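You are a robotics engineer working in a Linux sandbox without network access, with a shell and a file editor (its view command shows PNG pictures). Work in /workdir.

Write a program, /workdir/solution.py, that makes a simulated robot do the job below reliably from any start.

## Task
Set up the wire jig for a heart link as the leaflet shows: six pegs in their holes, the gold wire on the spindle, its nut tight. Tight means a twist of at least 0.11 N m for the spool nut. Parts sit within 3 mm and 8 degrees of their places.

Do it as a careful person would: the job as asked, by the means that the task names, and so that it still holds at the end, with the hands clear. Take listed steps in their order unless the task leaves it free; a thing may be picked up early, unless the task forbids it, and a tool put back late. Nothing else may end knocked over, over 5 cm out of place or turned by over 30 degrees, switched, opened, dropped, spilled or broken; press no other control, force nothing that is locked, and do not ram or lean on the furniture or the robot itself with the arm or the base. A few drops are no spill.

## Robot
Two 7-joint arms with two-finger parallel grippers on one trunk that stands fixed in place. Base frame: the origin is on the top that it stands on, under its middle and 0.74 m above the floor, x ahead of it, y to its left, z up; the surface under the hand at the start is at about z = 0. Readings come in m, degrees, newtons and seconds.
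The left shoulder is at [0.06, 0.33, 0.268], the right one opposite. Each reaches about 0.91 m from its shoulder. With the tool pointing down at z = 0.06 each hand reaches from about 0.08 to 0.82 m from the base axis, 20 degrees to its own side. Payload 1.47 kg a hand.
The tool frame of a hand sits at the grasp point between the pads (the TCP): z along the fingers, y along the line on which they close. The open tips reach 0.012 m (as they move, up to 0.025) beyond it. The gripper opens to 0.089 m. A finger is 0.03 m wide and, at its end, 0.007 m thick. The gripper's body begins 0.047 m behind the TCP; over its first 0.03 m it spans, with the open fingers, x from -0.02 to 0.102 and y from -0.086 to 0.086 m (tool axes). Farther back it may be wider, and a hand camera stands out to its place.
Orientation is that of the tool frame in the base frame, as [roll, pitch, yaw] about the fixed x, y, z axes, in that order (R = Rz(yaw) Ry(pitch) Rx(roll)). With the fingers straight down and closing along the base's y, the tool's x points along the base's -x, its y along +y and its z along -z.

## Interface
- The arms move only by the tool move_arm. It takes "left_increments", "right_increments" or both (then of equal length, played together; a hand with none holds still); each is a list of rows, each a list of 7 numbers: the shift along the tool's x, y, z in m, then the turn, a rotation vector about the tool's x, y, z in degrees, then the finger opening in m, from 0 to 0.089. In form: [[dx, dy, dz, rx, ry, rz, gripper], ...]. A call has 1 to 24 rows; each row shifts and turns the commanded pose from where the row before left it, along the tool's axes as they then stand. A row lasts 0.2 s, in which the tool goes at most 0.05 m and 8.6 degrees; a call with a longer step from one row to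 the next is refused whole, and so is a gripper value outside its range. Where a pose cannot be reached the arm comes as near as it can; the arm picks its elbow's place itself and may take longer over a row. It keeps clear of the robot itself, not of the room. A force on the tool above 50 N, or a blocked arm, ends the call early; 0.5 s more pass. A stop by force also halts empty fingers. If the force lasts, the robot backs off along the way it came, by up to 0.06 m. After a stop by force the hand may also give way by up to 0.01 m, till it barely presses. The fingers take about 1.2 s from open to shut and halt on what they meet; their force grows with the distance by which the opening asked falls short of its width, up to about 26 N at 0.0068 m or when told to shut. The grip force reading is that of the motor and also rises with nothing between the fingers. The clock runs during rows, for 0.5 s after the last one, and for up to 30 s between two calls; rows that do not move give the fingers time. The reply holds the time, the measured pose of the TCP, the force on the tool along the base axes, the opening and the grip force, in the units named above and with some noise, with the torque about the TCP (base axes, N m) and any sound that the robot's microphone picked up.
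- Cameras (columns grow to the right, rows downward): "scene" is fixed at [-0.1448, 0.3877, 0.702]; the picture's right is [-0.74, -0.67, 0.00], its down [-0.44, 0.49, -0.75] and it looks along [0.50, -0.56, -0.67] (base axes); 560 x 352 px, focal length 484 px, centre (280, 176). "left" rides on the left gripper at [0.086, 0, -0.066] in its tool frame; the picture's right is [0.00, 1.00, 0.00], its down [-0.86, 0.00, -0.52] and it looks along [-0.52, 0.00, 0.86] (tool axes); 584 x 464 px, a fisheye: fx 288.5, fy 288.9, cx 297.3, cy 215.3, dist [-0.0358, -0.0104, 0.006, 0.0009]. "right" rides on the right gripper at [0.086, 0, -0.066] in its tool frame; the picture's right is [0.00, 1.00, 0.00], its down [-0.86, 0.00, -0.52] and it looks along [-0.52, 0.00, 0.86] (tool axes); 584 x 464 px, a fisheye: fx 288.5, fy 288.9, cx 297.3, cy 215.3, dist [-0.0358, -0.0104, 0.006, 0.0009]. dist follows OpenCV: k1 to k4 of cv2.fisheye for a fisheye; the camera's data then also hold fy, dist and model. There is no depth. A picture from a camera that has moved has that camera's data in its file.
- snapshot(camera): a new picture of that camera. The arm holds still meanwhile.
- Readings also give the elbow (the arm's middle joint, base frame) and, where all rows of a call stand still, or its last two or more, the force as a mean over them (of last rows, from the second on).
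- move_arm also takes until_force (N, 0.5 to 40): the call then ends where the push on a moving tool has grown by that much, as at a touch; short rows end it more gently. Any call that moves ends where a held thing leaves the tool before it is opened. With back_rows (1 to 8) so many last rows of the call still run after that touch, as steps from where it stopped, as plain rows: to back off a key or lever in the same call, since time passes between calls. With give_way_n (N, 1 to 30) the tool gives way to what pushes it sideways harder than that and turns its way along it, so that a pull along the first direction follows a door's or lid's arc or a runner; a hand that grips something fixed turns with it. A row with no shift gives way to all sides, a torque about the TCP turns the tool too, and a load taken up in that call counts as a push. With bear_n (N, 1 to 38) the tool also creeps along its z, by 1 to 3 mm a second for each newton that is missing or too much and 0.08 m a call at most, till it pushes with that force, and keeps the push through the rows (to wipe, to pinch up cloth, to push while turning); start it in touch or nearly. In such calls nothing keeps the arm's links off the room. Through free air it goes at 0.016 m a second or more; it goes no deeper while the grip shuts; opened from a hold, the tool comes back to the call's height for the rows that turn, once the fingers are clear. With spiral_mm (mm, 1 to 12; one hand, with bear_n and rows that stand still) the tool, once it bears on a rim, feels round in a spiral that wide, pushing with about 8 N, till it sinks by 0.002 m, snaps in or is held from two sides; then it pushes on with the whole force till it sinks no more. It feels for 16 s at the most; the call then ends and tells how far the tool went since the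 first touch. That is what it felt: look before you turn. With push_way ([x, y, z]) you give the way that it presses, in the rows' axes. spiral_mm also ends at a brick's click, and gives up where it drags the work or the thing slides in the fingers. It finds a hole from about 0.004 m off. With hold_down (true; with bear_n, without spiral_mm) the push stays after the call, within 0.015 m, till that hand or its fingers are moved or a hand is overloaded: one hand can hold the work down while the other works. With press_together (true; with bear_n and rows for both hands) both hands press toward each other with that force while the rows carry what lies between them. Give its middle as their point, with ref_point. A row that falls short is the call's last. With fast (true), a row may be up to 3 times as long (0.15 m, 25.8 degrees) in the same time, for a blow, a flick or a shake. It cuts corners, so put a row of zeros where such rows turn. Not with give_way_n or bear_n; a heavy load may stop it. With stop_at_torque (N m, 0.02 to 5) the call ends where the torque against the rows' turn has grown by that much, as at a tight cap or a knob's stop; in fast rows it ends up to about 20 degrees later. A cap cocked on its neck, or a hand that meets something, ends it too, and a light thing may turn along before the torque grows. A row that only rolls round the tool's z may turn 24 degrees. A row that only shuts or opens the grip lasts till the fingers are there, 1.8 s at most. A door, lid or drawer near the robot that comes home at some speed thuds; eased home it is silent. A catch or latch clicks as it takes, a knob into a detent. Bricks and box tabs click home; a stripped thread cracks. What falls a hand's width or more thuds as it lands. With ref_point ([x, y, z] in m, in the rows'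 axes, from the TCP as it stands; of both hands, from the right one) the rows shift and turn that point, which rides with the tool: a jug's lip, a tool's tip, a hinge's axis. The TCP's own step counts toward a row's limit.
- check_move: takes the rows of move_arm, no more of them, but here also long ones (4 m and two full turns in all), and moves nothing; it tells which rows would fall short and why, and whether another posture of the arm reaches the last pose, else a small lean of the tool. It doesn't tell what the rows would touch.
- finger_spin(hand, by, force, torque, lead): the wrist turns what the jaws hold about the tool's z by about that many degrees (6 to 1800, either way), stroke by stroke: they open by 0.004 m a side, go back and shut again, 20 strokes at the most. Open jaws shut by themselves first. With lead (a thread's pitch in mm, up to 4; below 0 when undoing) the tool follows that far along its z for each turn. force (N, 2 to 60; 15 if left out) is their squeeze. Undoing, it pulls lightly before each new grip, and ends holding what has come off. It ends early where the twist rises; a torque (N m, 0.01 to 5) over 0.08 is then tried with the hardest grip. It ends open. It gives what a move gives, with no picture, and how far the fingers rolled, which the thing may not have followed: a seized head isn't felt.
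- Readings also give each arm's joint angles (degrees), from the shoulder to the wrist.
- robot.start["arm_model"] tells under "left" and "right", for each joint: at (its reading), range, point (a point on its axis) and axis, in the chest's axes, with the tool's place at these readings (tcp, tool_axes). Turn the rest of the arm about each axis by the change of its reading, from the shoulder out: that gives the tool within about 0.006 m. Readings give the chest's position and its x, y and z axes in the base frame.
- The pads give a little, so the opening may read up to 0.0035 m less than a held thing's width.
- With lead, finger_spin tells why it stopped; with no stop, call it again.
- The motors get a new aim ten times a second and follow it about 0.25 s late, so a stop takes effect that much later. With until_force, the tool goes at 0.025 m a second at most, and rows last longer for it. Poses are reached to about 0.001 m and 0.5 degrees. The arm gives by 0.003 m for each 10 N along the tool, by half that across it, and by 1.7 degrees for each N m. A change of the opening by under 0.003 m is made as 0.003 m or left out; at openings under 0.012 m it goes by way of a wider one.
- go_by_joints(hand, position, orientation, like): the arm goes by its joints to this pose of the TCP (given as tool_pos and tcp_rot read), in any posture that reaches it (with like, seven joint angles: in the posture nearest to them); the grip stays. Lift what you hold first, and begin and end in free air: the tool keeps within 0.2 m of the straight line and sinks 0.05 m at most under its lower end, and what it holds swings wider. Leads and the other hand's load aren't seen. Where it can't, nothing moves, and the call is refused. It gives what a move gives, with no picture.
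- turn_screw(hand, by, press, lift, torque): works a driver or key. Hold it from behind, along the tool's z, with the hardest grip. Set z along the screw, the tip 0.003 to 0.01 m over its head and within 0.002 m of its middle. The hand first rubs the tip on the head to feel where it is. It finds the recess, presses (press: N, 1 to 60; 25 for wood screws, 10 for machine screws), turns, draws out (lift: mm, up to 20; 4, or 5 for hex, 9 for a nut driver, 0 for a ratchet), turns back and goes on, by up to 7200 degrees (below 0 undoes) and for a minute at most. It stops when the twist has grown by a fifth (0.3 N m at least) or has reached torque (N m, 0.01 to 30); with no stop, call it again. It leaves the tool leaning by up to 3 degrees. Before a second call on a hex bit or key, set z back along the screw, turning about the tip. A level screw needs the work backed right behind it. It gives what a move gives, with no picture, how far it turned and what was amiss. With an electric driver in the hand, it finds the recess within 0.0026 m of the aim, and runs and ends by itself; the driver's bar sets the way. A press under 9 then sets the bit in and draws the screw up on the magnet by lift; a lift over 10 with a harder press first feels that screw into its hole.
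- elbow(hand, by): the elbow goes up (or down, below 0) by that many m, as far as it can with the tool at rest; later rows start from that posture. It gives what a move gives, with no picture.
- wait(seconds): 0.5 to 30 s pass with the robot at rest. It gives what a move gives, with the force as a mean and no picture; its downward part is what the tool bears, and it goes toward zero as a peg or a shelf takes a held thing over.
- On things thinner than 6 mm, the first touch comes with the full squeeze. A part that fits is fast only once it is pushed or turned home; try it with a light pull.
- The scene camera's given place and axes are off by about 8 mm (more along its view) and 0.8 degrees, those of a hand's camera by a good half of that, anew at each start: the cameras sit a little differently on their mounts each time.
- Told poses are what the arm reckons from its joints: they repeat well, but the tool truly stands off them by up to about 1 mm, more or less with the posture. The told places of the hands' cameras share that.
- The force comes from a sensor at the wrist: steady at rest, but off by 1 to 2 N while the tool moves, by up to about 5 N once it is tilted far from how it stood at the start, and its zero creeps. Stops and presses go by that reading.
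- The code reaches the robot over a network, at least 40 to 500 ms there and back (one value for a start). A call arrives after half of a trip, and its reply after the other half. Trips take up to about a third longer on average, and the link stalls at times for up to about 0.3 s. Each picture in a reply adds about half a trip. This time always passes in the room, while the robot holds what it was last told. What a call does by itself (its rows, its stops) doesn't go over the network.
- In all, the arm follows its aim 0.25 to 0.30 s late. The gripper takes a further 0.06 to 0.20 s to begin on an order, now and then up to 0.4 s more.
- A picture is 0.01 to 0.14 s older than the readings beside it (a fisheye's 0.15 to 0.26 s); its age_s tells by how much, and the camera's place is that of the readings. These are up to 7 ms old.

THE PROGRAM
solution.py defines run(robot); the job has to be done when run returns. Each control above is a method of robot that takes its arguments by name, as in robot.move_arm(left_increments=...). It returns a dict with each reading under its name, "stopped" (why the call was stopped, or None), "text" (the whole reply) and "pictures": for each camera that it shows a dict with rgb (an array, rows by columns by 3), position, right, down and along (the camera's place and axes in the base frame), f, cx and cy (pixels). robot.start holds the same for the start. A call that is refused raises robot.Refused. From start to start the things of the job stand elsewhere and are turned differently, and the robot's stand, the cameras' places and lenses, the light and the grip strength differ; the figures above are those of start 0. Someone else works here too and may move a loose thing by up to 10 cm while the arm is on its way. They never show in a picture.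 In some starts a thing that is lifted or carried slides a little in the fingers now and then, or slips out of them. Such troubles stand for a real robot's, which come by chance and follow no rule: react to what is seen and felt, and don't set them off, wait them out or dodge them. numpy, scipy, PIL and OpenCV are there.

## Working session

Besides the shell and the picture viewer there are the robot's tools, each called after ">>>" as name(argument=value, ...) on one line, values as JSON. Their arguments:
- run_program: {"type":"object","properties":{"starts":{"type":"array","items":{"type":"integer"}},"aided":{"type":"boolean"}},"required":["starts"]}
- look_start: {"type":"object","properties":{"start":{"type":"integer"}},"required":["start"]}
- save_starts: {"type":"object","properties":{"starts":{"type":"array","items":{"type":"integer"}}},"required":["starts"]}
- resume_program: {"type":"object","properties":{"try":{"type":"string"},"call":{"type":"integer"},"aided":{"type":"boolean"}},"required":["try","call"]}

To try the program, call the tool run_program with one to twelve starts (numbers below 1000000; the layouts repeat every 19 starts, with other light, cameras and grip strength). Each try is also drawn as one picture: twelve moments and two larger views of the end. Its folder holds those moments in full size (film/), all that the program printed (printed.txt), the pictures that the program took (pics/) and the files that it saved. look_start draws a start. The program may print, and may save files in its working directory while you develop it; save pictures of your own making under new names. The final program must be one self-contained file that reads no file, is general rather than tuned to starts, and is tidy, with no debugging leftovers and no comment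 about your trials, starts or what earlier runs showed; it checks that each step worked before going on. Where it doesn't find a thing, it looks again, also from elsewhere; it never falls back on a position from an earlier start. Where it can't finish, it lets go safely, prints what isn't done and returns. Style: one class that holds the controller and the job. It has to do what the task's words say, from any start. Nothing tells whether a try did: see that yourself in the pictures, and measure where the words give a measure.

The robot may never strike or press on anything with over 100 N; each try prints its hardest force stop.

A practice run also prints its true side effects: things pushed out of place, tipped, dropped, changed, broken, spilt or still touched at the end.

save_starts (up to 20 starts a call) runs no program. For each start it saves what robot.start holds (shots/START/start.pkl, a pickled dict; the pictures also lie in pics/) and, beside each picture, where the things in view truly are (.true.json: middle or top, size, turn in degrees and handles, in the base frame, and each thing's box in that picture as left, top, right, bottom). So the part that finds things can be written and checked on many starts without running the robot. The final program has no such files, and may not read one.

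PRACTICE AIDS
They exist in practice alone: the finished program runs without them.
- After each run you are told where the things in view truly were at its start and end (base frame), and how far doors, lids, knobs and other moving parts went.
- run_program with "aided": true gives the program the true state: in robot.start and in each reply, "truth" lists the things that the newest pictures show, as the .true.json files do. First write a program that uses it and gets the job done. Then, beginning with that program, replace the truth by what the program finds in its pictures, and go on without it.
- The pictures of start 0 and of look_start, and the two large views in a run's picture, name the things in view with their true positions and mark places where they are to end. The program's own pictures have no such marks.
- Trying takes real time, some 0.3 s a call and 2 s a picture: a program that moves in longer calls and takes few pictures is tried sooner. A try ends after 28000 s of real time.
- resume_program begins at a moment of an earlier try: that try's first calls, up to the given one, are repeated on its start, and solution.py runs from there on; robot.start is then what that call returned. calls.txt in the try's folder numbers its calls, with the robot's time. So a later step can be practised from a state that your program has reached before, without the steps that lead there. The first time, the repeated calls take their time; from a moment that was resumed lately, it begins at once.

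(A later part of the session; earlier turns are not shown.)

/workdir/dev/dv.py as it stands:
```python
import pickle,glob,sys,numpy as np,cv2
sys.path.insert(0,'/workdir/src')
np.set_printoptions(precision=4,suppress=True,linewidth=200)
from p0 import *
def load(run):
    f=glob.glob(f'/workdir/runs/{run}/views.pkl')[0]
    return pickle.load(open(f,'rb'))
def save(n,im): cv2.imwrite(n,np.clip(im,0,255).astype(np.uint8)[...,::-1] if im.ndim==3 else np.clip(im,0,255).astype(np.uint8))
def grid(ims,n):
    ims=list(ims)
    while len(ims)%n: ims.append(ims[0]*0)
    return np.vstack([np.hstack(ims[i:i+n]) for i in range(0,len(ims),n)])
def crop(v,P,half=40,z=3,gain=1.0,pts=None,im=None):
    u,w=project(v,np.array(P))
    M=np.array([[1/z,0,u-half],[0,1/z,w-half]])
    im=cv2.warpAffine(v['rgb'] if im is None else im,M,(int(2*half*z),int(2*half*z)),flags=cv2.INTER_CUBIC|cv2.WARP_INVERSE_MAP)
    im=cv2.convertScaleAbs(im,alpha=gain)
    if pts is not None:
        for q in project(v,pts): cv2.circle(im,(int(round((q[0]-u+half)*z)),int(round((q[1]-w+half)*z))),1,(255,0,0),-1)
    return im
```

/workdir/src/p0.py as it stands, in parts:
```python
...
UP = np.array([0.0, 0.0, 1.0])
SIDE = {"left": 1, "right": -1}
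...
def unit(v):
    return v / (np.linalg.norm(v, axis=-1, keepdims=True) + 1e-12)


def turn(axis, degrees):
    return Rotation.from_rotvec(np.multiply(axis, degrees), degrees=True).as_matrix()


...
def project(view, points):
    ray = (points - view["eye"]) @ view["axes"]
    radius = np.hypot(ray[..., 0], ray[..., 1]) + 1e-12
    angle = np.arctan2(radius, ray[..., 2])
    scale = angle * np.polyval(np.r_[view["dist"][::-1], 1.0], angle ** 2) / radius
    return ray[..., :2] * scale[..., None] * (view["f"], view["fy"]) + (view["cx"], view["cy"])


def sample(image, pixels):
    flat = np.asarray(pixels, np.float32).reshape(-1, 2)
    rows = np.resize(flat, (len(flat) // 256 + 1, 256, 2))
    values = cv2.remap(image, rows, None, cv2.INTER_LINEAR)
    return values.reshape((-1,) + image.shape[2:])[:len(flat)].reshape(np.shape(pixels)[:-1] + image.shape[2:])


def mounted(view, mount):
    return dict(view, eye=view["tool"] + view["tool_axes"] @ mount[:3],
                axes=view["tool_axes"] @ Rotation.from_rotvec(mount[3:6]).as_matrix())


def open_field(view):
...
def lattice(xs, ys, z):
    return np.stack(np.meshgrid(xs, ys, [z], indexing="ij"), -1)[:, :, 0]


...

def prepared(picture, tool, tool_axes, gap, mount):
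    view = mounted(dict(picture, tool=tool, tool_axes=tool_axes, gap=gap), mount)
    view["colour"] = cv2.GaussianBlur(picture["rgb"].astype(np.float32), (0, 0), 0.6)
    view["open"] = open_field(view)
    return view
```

View /workdir/a.png

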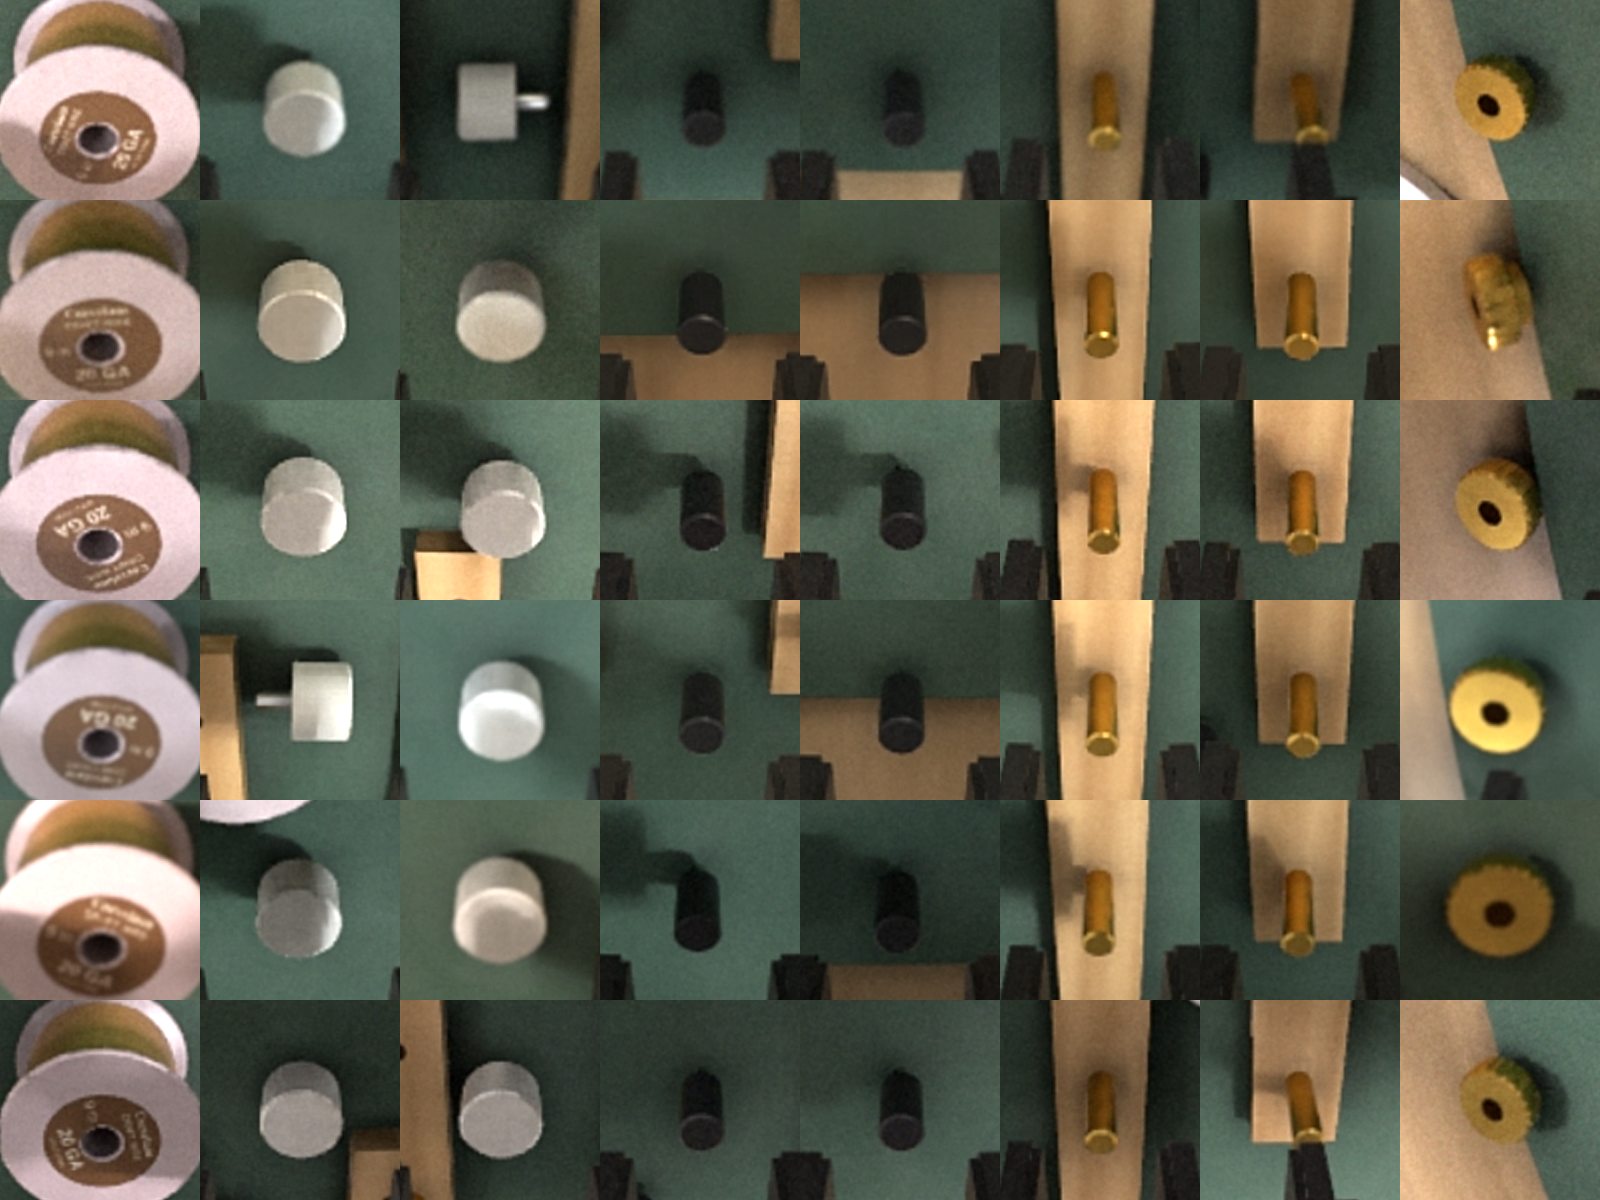

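```bash
cd /workdir; cat > dev/col.py <<'EOF'
from dv import *
import matplotlib; matplotlib.use('Agg'); import matplotlib.pyplot as plt
EOF
python -c "import matplotlib" ; cat > dev/col.py <<'EOF'
from dv import *
rng=np.random.default_rng(0)
def chroma(c): 
    l=np.log(c+6); return np.stack([l[...,0]-l[...,1], l[...,2]-(l[...,0]+l[...,1])/2, l.mean(-1)],-1)
D={}
for r in sorted(glob.glob('/workdir/runs/009*'))+['/workdir/runs/008_start5']:
    vs=load(r.split('/')[-1])
    b=np.array([t for v in vs for t in v['truth'] if t['name']=='work board'][0]['centre'])
    for h in SIDE:
        ref=[]
        for v in vs:
            if v['hand']!=h or v['tag']=='cal': continue
            v['c']=chroma(cv2.GaussianBlur(v['rgb'].astype(np.float32),(0,0),1.0)); v['open']=open_field(v)
            def S(P):
                px=project(v,P); return sample(v['c'],px)[sample(v['open'],px)>.9]
            P=b+rng.uniform(-1,1,(1500,3))*[.14,.38,0]; P[:,2]=.009
            m=S(P); m=m[m[:,0]<-.15]; v['ref']=np.median(m,0); ref.append(v['ref'])
            def add(k,x): D.setdefault(k,[]).append(x-v['ref'])
            add('mat',m[:60])
            P=b+[-.175,0,0]+rng.uniform(-1,1,(60,3))*[.015,.2,0];P[:,2]=0; add('table',S(P))
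            P=b+[.02,.245,0]+rng.uniform(-1,1,(30,3))*[0,.06,0]+[.009,0,0];P[:,2]=.021; add('rack',S(P))
            P=b+[-.015,-.04,0]+rng.uniform(-1,1,(30,3))*[.05,.01,0];P[:,2]=.037; add('plate',S(P))
            for t in v['truth']:
                c=np.array(t['centre']); n=t['name']
                if np.linalg.norm(c[:2]-v['eye'][:2])>.2: continue
                if n.endswith('peg'): add(n,S(c+[0,0,0 if t['tilt'] else .005]+rng.uniform(-1,1,(25,3))*[.25*t['size'][0],.25*t['size'][0],.005]))
                a=rng.uniform(0,7,25)
                if n=='spool nut': add(n,S(c+[0,0,.006]+np.c_[np.cos(a),np.sin(a),0*a]*.009))
                if n=='jig spool': add(n,S(c+[0,0,.019]+np.c_[np.cos(a),np.sin(a),0*a]*.022))
        print(r[-7:],h,np.median(ref,0),np.std(ref,0))
col={'mat':(0,160,0),'table':(150,90,40),'rack':(200,140,90),'plate':(130,130,130),'large peg':(0,120,255),'medium peg':(0,0,0),'slim peg':(255,0,0),'spool nut':(230,200,0),'jig spool':(255,0,255)}
ims=[np.full((800,800,3),255,np.uint8) for _ in range(2)]
for k,c in col.items():
    x=np.vstack(D[k]); print(k,len(x),np.percentile(x,[5,50,95],axis=0).T.round(2).tolist())
    for p in x[rng.permutation(len(x))[:1500]]:
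        cv2.circle(ims[0],(int(200+p[0]*500),int(200-p[1]*400)),1,c,-1); cv2.circle(ims[1],(int(200+p[0]*500),int(450-p[2]*250)),1,c,-1)
save('/workdir/a.png',np.hstack(ims))
EOF
cd dev; python col.py
```

```text
start11 left [-0.204  -0.0566  4.1015] [0.0032 0.0102 0.1145]
start11 right [-0.2363  0.0001  4.1471] [0.0036 0.0073 0.0915]
start17 left [-0.1891 -0.0698  4.0636] [0.0059 0.0115 0.0566]
start17 right [-0.182  -0.1026  4.0187] [0.0057 0.0123 0.0648]
start20 left [-0.2266 -0.0217  4.0944] [0.0017 0.0073 0.1684]
start20 right [-0.1637 -0.1092  4.001 ] [0.0028 0.0048 0.0993]
start23 left [-0.1823 -0.0449  3.9202] [0.0031 0.0077 0.1637]
start23 right [-0.2056 -0.0259  4.2597] [0.0025 0.0013 0.0803]
start26 left [-0.2289 -0.0254  3.8757] [0.0074 0.0218 0.1491]
start26 right [-0.1778 -0.0718  4.204 ] [0.0044 0.0073 0.0531]
start33 left [-0.1763 -0.0671  4.2749] [0.0021 0.0041 0.0884]
start33 right [-0.1938 -0.0342  4.2252] [0.0038 0.0031 0.0697]
_start5 left [-0.1839 -0.0202  4.3666] [0.0033 0.0025 0.0553]
_start5 right [-0.195  -0.0574  4.238 ] [0.0036 0.005  0.0754]
mat 9208 [[-0.03, -0.0, 0.03], [-0.05, 0.0, 0.03], [-0.44, 0.0, 0.31]]
table 2058 [[0.33, 0.37, 0.41], [-0.35, -0.27, -0.16], [0.35, 0.69, 1.02]]
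rack 2462 [[0.39, 0.42, 0.46], [-0.52, -0.4, -0.35], [0.04, 0.57, 0.81]]
plate 1112 [[0.19, 0.21, 0.23], [0.02, 0.05, 0.1], [0.43, 0.78, 1.15]]
large peg 2954 [[0.21, 0.22, 0.26], [-0.08, -0.0, 0.02], [0.37, 1.02, 1.27]]
medium peg 2971 [[0.1, 0.2, 0.27], [-0.1, 0.03, 0.08], [-1.35, -0.77, -0.24]]
slim peg 3547 [[0.44, 0.57, 0.65], [-1.39, -1.15, -0.74], [-0.48, -0.09, 0.4]]
spool nut 675 [[0.21, 0.45, 0.52], [-0.91, -0.8, -0.18], [-0.09, 0.19, 1.16]]
jig spool 1043 [[0.29, 0.31, 0.33], [-0.06, -0.0, 0.01], [0.48, 0.93, 1.25]]Traceback (most recent call last):
  File "<string>", line 1, in <module>
    import matplotlib
ModuleNotFoundError: No module named 'matplotlib'
```

View /workdir/a.png

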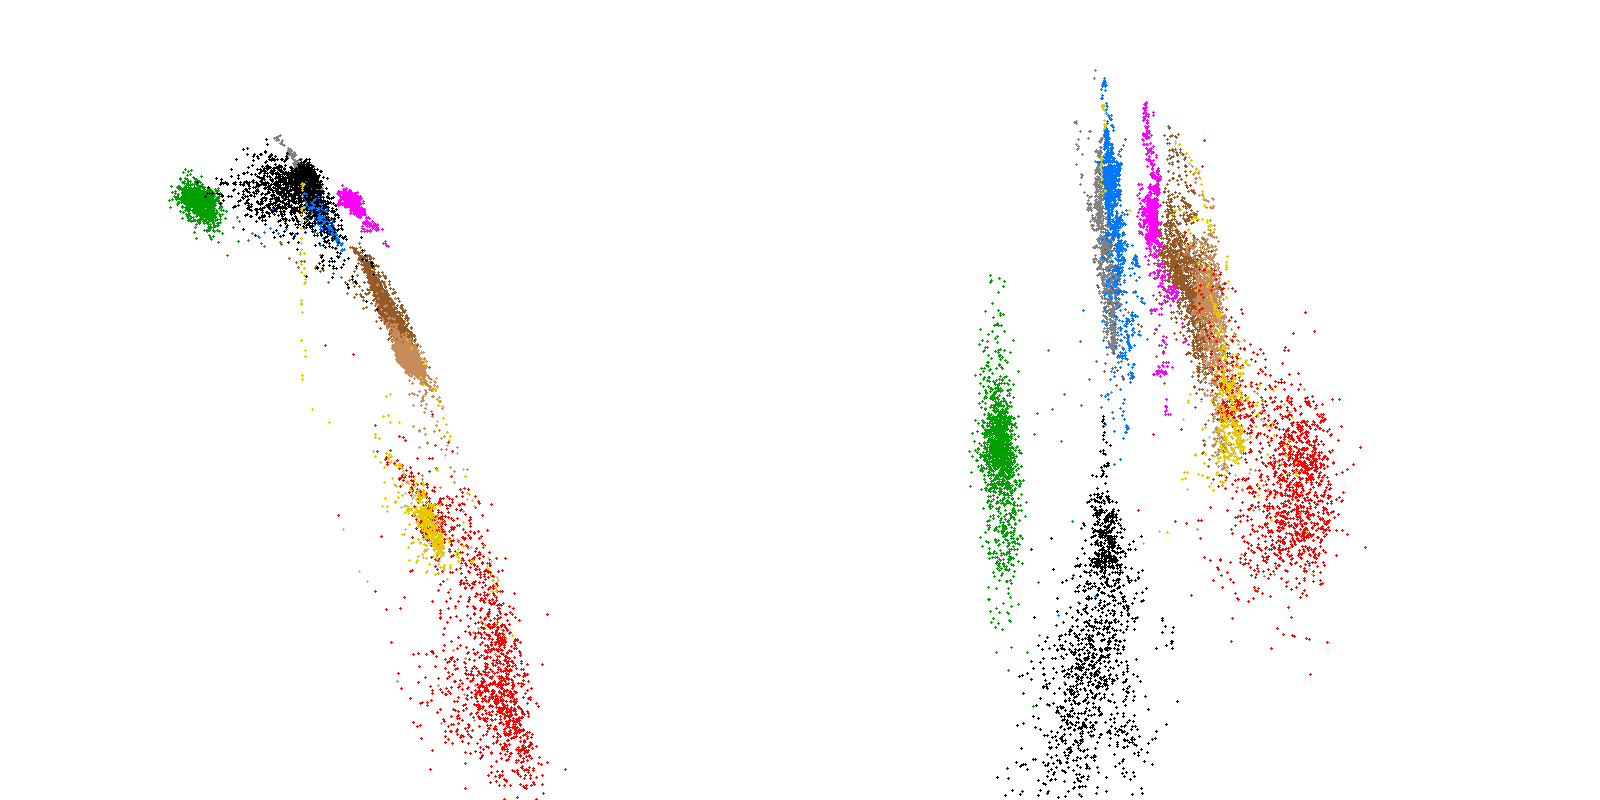

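```bash
cd /workdir; python - <<'EOF'
s=open('src/p0.py').read()
a=s.index('def prepared')
s=s[:a].rstrip()+'\n'
open('src/p0.py','w').write(s)
EOF
cat > src/p1.py <<'EOF'


Kind = collections.namedtuple("Kind", "name colour radius half pin depth shank cylinders rings")
Part = collections.namedtuple("Part", "kind centre axis")


def peg(name, colour, radius, half, depth, shank):
    return Kind(name, colour, radius, half, 0.010, depth, shank,
                ((radius, -half, half), (0.002, -half - 0.010, -half)), ())


LARGE = peg("large peg", "white", 0.011, 0.008, 0.012, 0.005)
SLIM = peg("slim peg", "brass", 0.004, 0.014, 0.014, 0.011)
MEDIUM = peg("medium peg", "black", 0.006, 0.011, 0.014, 0.007)
SPOOL = Kind("spool", "pink", 0.026, 0.0195, 0.0, 0.020, 0.014,
             ((0.026, 0.0175, 0.0195), (0.026, -0.0195, -0.0175), (0.021, -0.0175, 0.0175)), (0.0045, 0.015))
NUT = Kind("nut", "brass", 0.0137, 0.0075, 0.0, 0.011, 0.005,
           ((0.0135, -0.0035, 0.0075), (0.010, -0.0075, -0.0035)), (0.004,))


def dot(a, b):
    return (a * b).sum(-1, keepdims=True)


def band(value, low, high, soft):
    return np.clip(np.minimum(value - low, high - value) / soft + 0.5, 0, 1)


def prepared(picture, tool, tool_axes, gap, mount, mat_tint):
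    view = mounted(dict(picture, tool=tool, tool_axes=tool_axes, gap=gap), mount)
    view["colour"] = cv2.GaussianBlur(picture["rgb"].astype(np.float32), (0, 0), 0.6)
    view["open"] = open_field(view)
    red, green, blue = np.log(cv2.GaussianBlur(view["colour"], (0, 0), 0.6) + 6).transpose(2, 0, 1)
    tint = np.dstack([red - green, blue - (red + green) / 2, (red + green + blue) / 3])
    mat = tint[(tint[..., 0] < -0.11) & (abs(tint[..., 1] + 0.05) < 0.15) & (view["open"] > 0)]
    view["mat_tint"] = np.median(mat, axis=0) if len(mat) > 3000 else mat_tint
    red, blue, light = (tint - view["mat_tint"]).astype(np.float32).transpose(2, 0, 1)
    view["green"] = band(red, -0.1, 0.08, 0.04) * band(blue, -0.2, 0.15, 0.05)
    view["white"] = band(red + 0.25 * blue, 0.15, 0.27, 0.04) * band(blue, -0.2, 0.15, 0.08) * band(light, 0, 9, 0.3)
    view["black"] = band(red, 0.09, 0.32, 0.08) * band(blue, -0.2, 0.25, 0.1) * band(light, -9, 0, 0.3)
    view["brass"] = band(blue, -9, -0.6, 0.2)
    view["pink"] = band(red + 0.25 * blue, 0.265, 0.4, 0.04) * band(blue, -0.16, 0.15, 0.06) * band(light, 0.1, 9, 0.3)
    return view


def flanks(eye, centre, axis, radius):
    """Directions across the axis, toward the eye and sideways, and the angle at which the sight grazes the wall."""
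    sight = eye - centre
    radial = sight - dot(sight, axis) * axis + 1e-9
    toward = unit(radial)
    return toward, np.cross(axis, toward), np.arccos(np.minimum(radius / dot(radial, toward), 1))


def hidden(eye, points, part):
    result = np.zeros(points.shape[:-1], bool)
    start, sight = points - part.centre, eye - points
    height, climb = start @ part.axis, sight @ part.axis + 1e-9
    start, sight = start - height[..., None] * part.axis, sight - climb[..., None] * part.axis
    nearest = -(start * sight).sum(-1) / ((sight * sight).sum(-1) + 1e-12)
    for radius, low, high in part.kind.cylinders:
        enter, leave = np.clip(np.sort([(low + 1e-4 - height) / climb, (high - 1e-4 - height) / climb], axis=0), 0, 1)
        miss = np.linalg.norm(start + np.clip(nearest, enter, leave)[..., None] * sight, axis=-1)
        result |= (leave > enter) & (miss < radius - 1e-4)
    return result


def outline(view, part, others=()):
    """Points on the edges of the part that the view shows, with the directions of these edges."""
    points, ways = [], []
    kind, centre, axis = part
    facing = np.sign((view["eye"] - centre) @ axis) * kind.half
    for radius, low, high in kind.cylinders + tuple((r, facing, facing) for r in kind.rings):
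        toward, across, graze = flanks(view["eye"], centre, axis, radius)
        angles = np.linspace(0, 2 * np.pi, int(min(radius * 3000 + 4, 48)), endpoint=False)[:, None]
        for height in {low, high}:
            points.append(centre + height * axis + radius * (np.cos(angles) * toward + np.sin(angles) * across))
            ways.append(np.cos(angles) * across - np.sin(angles) * toward)
        heights = np.arange(low + 0.001, high - 0.0005, 0.002)[:, None]
        for angle in (graze, -graze):
            points.append(centre + heights * axis + radius * (np.cos(angle) * toward + np.sin(angle) * across))
            ways.append(np.tile(axis, (len(heights), 1)))
    points, ways = np.vstack(points), np.vstack(ways)
    shown = sample(view["open"], project(view, points)) > 0.9
    for thing in (part, *others):
        shown &= ~hidden(view["eye"], points, thing)
    return points[shown], ways[shown]


def edges(view, points, ways, reach):
    """Across each outline point: the normal in the picture, the distance to the edge found, and its clearness."""
    pixels = project(view, points)
    tangent = unit(project(view, points + 1e-4 * ways) - pixels)
    normal = tangent[:, ::-1] * (-1, 1)
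    steps = np.arange(-reach - 1.5, reach + 1.6, 0.5)
    profile = sum(sample(view["colour"], (pixels + k * tangent)[:, None] + steps[:, None] * normal[:, None])
                  for k in (-1, 0, 1)) / 3
    slope = np.linalg.norm(profile[:, 4:] - profile[:, :-4], axis=2)
    steps, rows = steps[2:-2], np.arange(len(points))
    best = np.argmax((slope * np.exp(-(steps / reach) ** 2))[:, 1:-1], axis=1) + 1
    before, peak, after = (slope[rows, best + k] for k in (-1, 0, 1))
    offset = steps[best] + 0.5 * np.clip((before - after) / (2 * np.minimum(before - 2 * peak + after, -1e-6)), -2, 2)
    return normal, offset, np.clip((peak - 2) / (3 + 0.1 * profile.mean((1, 2))), 0, 1)


def fitted(views, part, spread, frame=np.eye(3), others=(), reaches=(6, 5, 4, 3, 2, 2)):
    """The part moved onto the edges in the views; spread is its freedom along and about the axes of frame."""
    total, prior = np.zeros(6), np.diag(np.r_[spread[:3], np.radians(spread[3:])] ** -2.0)
    for reach in reaches:
        normal_matrix, pull = prior.copy(), -prior @ total
        for view in views:
            points, ways = outline(view, part, others)
            if len(points) < 8:
                continue
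            normal, offset, clear = edges(view, points, ways, reach)
            moves = [np.broadcast_to(a, points.shape) for a in frame.T]
            moves += [np.cross(a, points - part.centre) for a in frame.T]
            slopes = dot(project(view, points + 1e-4 * np.array(moves)) - project(view, points), normal)[..., 0] * 1e4
            weight = clear / (1 + (offset / (0.35 * reach)) ** 2)
            normal_matrix += (slopes * weight) @ slopes.T
            pull += (slopes * weight) @ offset
        step = np.linalg.solve(normal_matrix, pull)
        total += step
        part = Part(part.kind, part.centre + frame @ step[:3], Rotation.from_rotvec(frame @ step[3:]).apply(part.axis))
    return part


def silhouettes(view, kind, centres, axes, grown):
    centres, axes = centres[:, None], axes[:, None]
    radius, half = kind.radius + grown, kind.half + grown
    toward, across, graze = flanks(view["eye"], centres, axes, radius)
    arc, side = np.linspace(-1, 1, 5)[:, None] * 0.8, np.array([[-0.5], [0.0], [0.5]])
    angles = np.concatenate([graze * arc, np.pi + (np.pi - graze) * arc, graze + 0 * side, -graze + 0 * side], axis=1)
    heights = np.r_[[[-1]] * 5, [[1]] * 5, side, side] * half * np.where(dot(view["eye"] - centres, axes) > 0, 1, -1)
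    return project(view, centres + heights * axes + radius * (np.cos(angles) * toward + np.sin(angles) * across))


def likeness(views, kind, centres, axes, margin):
    """How well cylinders at these places stand out in the colour of the kind, 0 to 1."""
    total, weight = 0, 0.02
    for view in views:
        inner, outer = (silhouettes(view, kind, centres, axes, s * margin) for s in (-1, 1))
        shown = sample(view["open"], inner) * sample(view["open"], outer)
        shown *= (0.25 / np.linalg.norm(centres - view["eye"], axis=1, keepdims=True)) ** 2 / 16
        a, b = sample(view["colour"], inner), sample(view["colour"], outer)
        contrast = np.clip(np.linalg.norm(a - b, axis=-1) / (4 + 0.15 * (a + b).mean(-1)), 0, 1)
        a, b = sample(view[kind.colour], inner), sample(view[kind.colour], outer)
        total = total + (shown * (0.4 * contrast + 0.2 * a + 0.4 * np.maximum(a - b, 0))).sum(1)
        weight = weight + shown.sum(1)
    return total / weight


def agreement(views, part, others=()):
    """The share of the part's outline that lies on edges, and the same as a sum in which a missing edge counts against."""
    hits = [np.zeros(1)]
    for view in views:
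        points, ways = outline(view, part, others)
        if len(points) >= 8:
            _, offset, clear = edges(view, points, ways, 2)
            hits.append(clear * np.exp(-(offset / 1.3) ** 2))
    hits = np.concatenate(hits)
    return hits.mean(), (hits - 0.4).sum()


def seeds(views, kind, points, count):
    """Those of the points where something of the kind's colour and size stands out most."""
    def mean(values, points):
        weights = [sample(v["open"], project(v, points)) / dot(points - v["eye"], points - v["eye"])[:, 0] ** 2
                   for v in views]
        return sum(w * values(v, points) for v, w in zip(views, weights)) / (sum(weights) + 10)

    def blurred(view, points):
        scale = view["f"] / np.median(np.linalg.norm(points - view["eye"], axis=1))
        return sample(cv2.GaussianBlur(view[kind.colour], (0, 0), scale * kind.radius / 2), project(view, points))

    points = points[mean(blurred, points) > 0.2]
    if not len(points):
        return []
    merit = np.max([likeness(views, kind, points, np.tile(axis, (len(points), 1)), 0.6 * kind.radius)
                    for axis in (UP, *turn(UP, 0)[:2], *turn(UP, 45)[:2])], axis=0)
    found = []
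    while len(found) < count and merit.max() > 0.3:
        found.append(points[merit.argmax()])
        merit[np.linalg.norm((points - found[-1])[:, :2], axis=1) < kind.radius + kind.half + 0.004] = 0
    return found


def levelled(part):
    tilt = np.degrees(np.arccos(abs(part.axis[2])))
    if tilt < 8:
        return part._replace(axis=UP * np.sign(part.axis[2]))
    return part._replace(axis=unit(part.axis * (1, 1, 0))) if tilt > 83 else part


def settled(views, part, others=()):
    part = levelled(part)
    tilt = 0.01 if abs(part.axis[2]) in (0, 1) else 10
    return fitted(views, part, (0.01, 0.01, 0.003, tilt, tilt, 10), others=others, reaches=(4, 3, 2, 2))


def posed(views, kind, seed, others=()):
    """The pose near the seed that best explains the views."""
    axes = np.array([UP] + [turn(UP, yaw) @ turn([0, 1, 0], tilt) @ UP for tilt, step in ((22, 60), (45, 30), (68, 24))
                            for yaw in range(0, 360, step)] + [turn(UP, yaw)[0] for yaw in range(0, 180, 15)])
    steps = np.array(list(itertools.product((-1, 0, 1), repeat=3)))
    centres = np.tile(seed, (len(axes), 1))
    for size in (0.5, 0.4, 0.25, 0.15):
        size *= max(kind.radius, 0.008)
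        trials = centres[:, None] + size * steps
        merit = likeness(views, kind, trials.reshape(-1, 3), np.repeat(axes, len(steps), axis=0),
                         min(size, 0.6 * kind.radius)).reshape(len(axes), -1)
        centres = trials[np.arange(len(axes)), merit.argmax(1)]
    options = []
    for k in {0, *np.argsort(-merit.max(1))[:3]}:
        for sign in (1, -1):
            part = Part(kind, centres[k], sign * axes[k])
            options.append(settled(views, fitted(views, part, (0.01, 0.01, 0.005, 15, 15, 15), others=others), others))
            if k == 0:
                options.append(settled(views, part, others))
    return max(options, key=lambda part: agreement(views, part, others)[1] + 2 * (part.axis[2] > 0.999))
EOF
sed -i '1s/.*/import collections\nimport itertools/' src/p0.py
cat > dev/dv.py <<'EOF'
import pickle,glob,sys,numpy as np,cv2,time
np.set_printoptions(precision=4,suppress=True,linewidth=200)
exec(open('/workdir/src/p0.py').read()+open('/workdir/src/p1.py').read())
def ready(v):
    m=np.r_[v['tool_axes'].T@(v['eye']-v['tool']),Rotation.from_matrix(v['tool_axes'].T@v['axes']).as_rotvec()]
    return prepared(v,v['tool'],v['tool_axes'],v['gap'],m,np.array([-.195,-.05,4.1]))
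def load(run):
    f=glob.glob(f'/workdir/runs/{run}/views.pkl')[0]
    return pickle.load(open(f,'rb'))
def save(n,im): cv2.imwrite(n,np.clip(im,0,255).astype(np.uint8)[...,::-1] if im.ndim==3 else np.clip(im,0,255).astype(np.uint8))
def grid(ims,n):
    ims=list(ims)
    while len(ims)%n: ims.append(ims[0]*0)
    return np.vstack([np.hstack(ims[i:i+n]) for i in range(0,len(ims),n)])
def crop(v,P,half=40,z=3,gain=1.0,pts=None,im=None):
    u,w=project(v,np.array(P))
    M=np.array([[1/z,0,u-half],[0,1/z,w-half]])
    im=cv2.warpAffine(v['rgb'] if im is None else im,M,(int(2*half*z),int(2*half*z)),flags=cv2.INTER_CUBIC|cv2.WARP_INVERSE_MAP)
    im=cv2.convertScaleAbs(im,alpha=gain)
    if pts is not None:
        for q in project(v,pts): cv2.circle(im,(int(round((q[0]-u+half)*z)),int(round((q[1]-w+half)*z))),1,(255,0,0),-1)
    return im
KN={'large peg':LARGE,'slim peg':SLIM,'medium peg':MEDIUM,'jig spool':SPOOL,'spool nut':NUT}
def truths(vs):
    T={}
    for v in vs:
        for t in v['truth'] or []:
            if t['name'] in KN: T[(t['name'],tuple(t['centre']))]=t
    return list(T.values())
def mid(p): return p.centre-p.axis*p.kind.pin/2
def tilt(p): return np.degrees(np.arccos(np.clip(p.axis[2],-1,1)))
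RUNS=[r.split('/')[-1] for r in sorted(glob.glob('/workdir/runs/009*'))]+['008_start5']
EOF
cat > dev/t_near.py <<'EOF'
from dv import *
ims=[]
rng=np.random.default_rng(0)
for r in RUNS:
    vs=load(r); T=truths(vs)
    for i,v in enumerate(vs):
        if not v['tag'].startswith('near'): continue
        n=v['tag'][5:]
        if len(sys.argv)>1 and sys.argv[1] not in n: continue
        t=min([t for t in T if t['name']==n],key=lambda t:np.linalg.norm(np.array(t['centre'][:2])-v['tool'][:2]))
        V=[ready(vs[i-1]),ready(v)]; c=np.array(t['centre']); t0=time.time()
        pts=np.vstack([lattice(c[0]+np.arange(-.03,.03,.003),c[1]+np.arange(-.03,.03,.003),z).reshape(-1,3) for z in np.arange(.008,.052,.005)])
        S=seeds(V,KN[n],pts,1)
        if not S: print(r,n,'NO SEED'); continue
        p=posed(V,KN[n],S[0]); a=agreement(V,p)
        print(r[4:],n[:6],'seed',((S[0]-c)*1e3).round(0),'err',((mid(p)-c)*1e3).round(1),'tilt %.0f/%d'%(tilt(p),t['tilt']),'agree %.2f %.0f like %.2f  %.1fs'%(*a,likeness(V,p.kind,p.centre[None],p.axis[None],.002)[0],time.time()-t0))
        h=70 if n=='jig spool' else 33
        for w in V: ims.append(crop(w,c,half=h,z=100/h,gain=1.5,pts=outline(w,p)[0]))
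save('/workdir/a.png',grid(ims,8))
EOF
cd dev; python t_near.py
```

```text
start11 large  seed [ -9. -15.  28.] err [-0.7  0.2 -0.1] tilt 90/90 agree 0.83 80 like 0.97  0.3s
start11 slim p seed [0. 0. 8.] err [-0.5  0.7 -1. ] tilt 0/0 agree 0.74 41 like 1.00  0.2s
start11 slim p seed [0. 0. 8.] err [-1.6 -2.   0.9] tilt 19/0 agree 0.64 26 like 0.80  0.2s
start11 medium seed [0. 3. 8.] err [-0.4  1.1 -1.4] tilt 0/0 agree 0.74 41 like 0.98  0.2s
start11 medium seed [0. 0. 8.] err [-0.3  1.4 -2. ] tilt 0/0 agree 0.84 52 like 0.91  0.2s
start11 spool  seed [ 3. 12. 26.] err [ 0.1 -1.2 -0.7] tilt 7/0 agree 0.64 44 like 0.91  0.4s
start11 jig sp seed [-18.  -3.  14.] err [ 1.6 -2.3  4.5] tilt 140/0 agree 0.31 -27 like 0.80  0.6s
start11 large  seed [-3. 12. 26.] err [ 0.2 -0.1 -0.3] tilt 0/0 agree 0.93 76 like 0.99  0.3s
start17 large  seed [-3. -6.  1.] err [-0.3  0.2 -0.4] tilt 0/0 agree 0.91 74 like 0.98  0.3s
start17 slim p seed [0. 0. 8.] err [-0.1  0.9 -1.1] tilt 0/0 agree 0.76 44 like 0.99  0.2s
start17 slim p seed [0. 0. 8.] err [-0.2  0.7 -0.6] tilt 0/0 agree 0.73 40 like 0.99  0.2s
start17 medium seed [0. 0. 3.] err [-0.2  1.3 -1.9] tilt 0/0 agree 0.82 49 like 0.96  0.2s
start17 medium seed [ 0.  3. -2.] err [-0.4  1.2 -1.6] tilt 0/0 agree 0.86 54 like 0.98  0.2s
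start17 spool  seed [ 6. 12. 21.] err [-1.5  0.7  0.4] tilt 62/51 agree 0.51 24 like 0.89  0.4s
start17 jig sp seed [ 9. 12. 19.] err [ 0.6  4.1 11.2] tilt 47/0 agree 0.37 -12 like 0.83  0.6s
start17 large  seed [-3. 12. 26.] err [-0.1 -0.3 -0.9] tilt 0/0 agree 0.89 71 like 0.96  0.2s
start20 large  seed [-3. -0. 16.] err [ 0.5  0.  -1.3] tilt 0/0 agree 0.88 70 like 0.90  0.3s
start20 medium seed [3. 3. 3.] err [ 0.8 -0.2 -1.1] tilt 0/0 agree 0.77 44 like 0.67  0.3s
start20 slim p seed [ 0. -3.  8.] err [ 0.6 -0.5 -0.4] tilt 0/0 agree 0.70 37 like 1.00  0.2s
start20 slim p seed [ 0. -3.  8.] err [ 0.6  0.2 -0.8] tilt 0/0 agree 0.70 37 like 0.99  0.2s
start20 medium seed [ 3.  9. -7.] err [ 0.9  0.6 -2. ] tilt 0/0 agree 0.71 38 like 0.80  0.3s
start20 spool  seed [-6. 15. 31.] err [-0.1 -0.8 -1.1] tilt 0/0 agree 0.72 59 like 0.89  0.3s
start20 large  seed [-3. 12. 26.] err [-0.3 -0.9 -1.8] tilt 0/0 agree 0.85 66 like 1.00  0.3s
start20 jig sp seed [ 9. 12. 19.] err [-2.   2.5 12.8] tilt 0/0 agree 0.30 -42 like 0.51  0.8s
start23 jig sp seed [ 12. -12.  19.] err [0.9 0.5 6. ] tilt 41/0 agree 0.36 -11 like 0.85  0.6s
start23 large  seed [ -3. -15.  26.] err [-0.2 -0.2 -0.3] tilt 0/0 agree 0.90 73 like 0.99  0.3s
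start23 large  seed [ -3. -15.  26.] err [-0.2 -0.4 -0.2] tilt 0/0 agree 0.89 71 like 0.99  0.3s
start23 slim p seed [0. 0. 8.] err [-0.1  0.1 -0.9] tilt 0/0 agree 0.69 36 like 0.99  0.2s
start23 medium seed [0. 3. 3.] err [-0.2  0.3 -0.4] tilt 3/0 agree 0.76 42 like 0.87  0.2s
start23 slim p seed [ 0. -3.  8.] err [-0.1 -0.3 -0.1] tilt 0/0 agree 0.65 27 like 0.99  0.2s
start23 medium seed [ 0.  6. -2.] err [-0.2  0.8 -1.9] tilt 0/0 agree 0.80 48 like 0.91  0.2s
start23 spool  seed [12.  9. 21.] err [-0.1  0.1 -2.2] tilt 0/0 agree 0.69 55 like 0.84  0.3s
start26 large  seed [ -6. -15.  26.] err [-0.9  0.1 -0.5] tilt 2/0 agree 0.93 77 like 0.99  0.3s
start26 large  seed [  0. -15.  28.] err [-1.2 -0.5  1.6] tilt 90/90 agree 0.81 69 like 0.97  0.3s
start26 slim p seed [0. 0. 3.] err [-1.2 -0.  -1.1] tilt 0/0 agree 0.63 29 like 0.98  0.2s
start26 slim p seed [0. 0. 3.] err [-1.3  0.   8.9] tilt 180/0 agree 0.54 17 like 0.99  0.2s
start26 medium seed [-3. -3.  8.] err [-0.7 -0.  -1.9] tilt 0/0 agree 0.65 30 like 0.95  0.2s
start26 medium seed [0. 0. 8.] err [-0.6 -0.  -1.8] tilt 0/0 agree 0.61 24 like 0.90  0.2s
start26 spool  seed [ 9. 12. 26.] err [-0.8  2.4 -0.6] tilt 3/0 agree 0.73 61 like 0.88  0.3s
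start26 jig sp seed [-3. 12. 14.] err [0.8 2.5 8.9] tilt 138/0 agree 0.35 -15 like 0.84  0.6s
start33 large  seed [ -3. -15.  26.] err [-0.6  0.  -1.7] tilt 0/0 agree 0.81 59 like 0.99  0.3s
start33 large  seed [ -3. -12.  26.] err [-0.4  0.7 -1.7] tilt 0/0 agree 0.87 69 like 0.99  0.3s
start33 slim p seed [0. 3. 3.] err [-0.8  0.6 -1.7] tilt 0/0 agree 0.72 39 like 1.00  0.2s
start33 medium seed [-3. -3. 13.] err [-0.4  1.7 -3.7] tilt 0/0 agree 0.80 47 like 0.91  0.2s
start33 slim p seed [ 0.  3. -2.] err [-0.4  1.3 -1.9] tilt 0/0 agree 0.69 36 like 1.00  0.2s
start33 medium seed [ 3.  9. -7.] err [-0.6  1.4 -4. ] tilt 0/0 agree 0.83 51 like 0.86  0.2s
start33 spool  seed [ 9.  6. 19.] err [-0.5 -1.4 -2.4] tilt 10/11 agree 0.74 63 like 0.92  0.3s
start33 jig sp seed [-18.  -3.  14.] err [ 1.9 -3.3  1.5] tilt 40/0 agree 0.34 -17 like 0.67  0.6s
start5 large  seed [-3. -6. 21.] err [-0.2 -0.5  0.3] tilt 0/0 agree 0.87 67 like 0.93  0.3s
start5 medium seed [0. 0. 8.] err [-0.1 -0.2 -0.7] tilt 0/0 agree 0.76 42 like 0.74  0.2s
start5 medium seed [0. 3. 3.] err [-0.5 -0.1 -0.5] tilt 0/0 agree 0.73 38 like 0.79  0.2s
start5 slim p seed [0. 0. 3.] err [-0.1 -0.  -0.7] tilt 0/0 agree 0.64 29 like 1.00  0.2s
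start5 slim p seed [0. 0. 3.] err [-0.   0.1 -1.3] tilt 0/0 agree 0.68 35 like 1.00  0.2s
start5 spool  seed [0. 6. 1.] err [ 0.   1.3 -0.8] tilt 51/49 agree 0.64 50 like 0.85  0.4s
start5 jig sp seed [-12.   9.  14.] err [ 0.4 -0.9  7.3] tilt 135/0 agree 0.27 -46 like 0.75  0.6s
start5 large  seed [-3.  6. 16.] err [ 0.1 -0.2 -0.8] tilt 0/0 agree 0.89 71 like 0.98  0.2s
```

```bash
cd /workdir/dev; cat > t_geo.py <<'EOF'
from dv import *
ims=[]
for r,n in (('009_start17','spool nut'),('008_start5','spool nut'),('009_start33','spool nut'),('009_start11','spool nut'),('009_start17','jig spool'),('009_start33','jig spool')):
    vs=load(r); T=truths(vs); t=[t for t in T if t['name']==n][0]; c=np.array(t['centre'])
    V=[v for v in vs if v['hand']=='right' and np.linalg.norm(v['eye'][:2]-c[:2])<.19 and sample(open_field(v),project(v,c[None]))[0]>.9]
    V=sorted(V,key=lambda v:np.linalg.norm(v['eye']-c))[:6]
    for k in range(6):
        if k>=len(V): ims.append(np.zeros((260,260,3),np.uint8)); continue
        v=V[k]; h=int(KN[n].radius*1.6*288/np.linalg.norm(v['eye']-c))
        ims.append(cv2.resize(crop(v,c,half=h,z=130/h,gain=1.5,pts=outline(ready(v),Part(SPOOL,c,UP))[0] if n=='jig spool' else None),(260,260)))
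save('/workdir/a.png',grid(ims,6))
EOF
python t_geo.py
```

```text
(no output)
```

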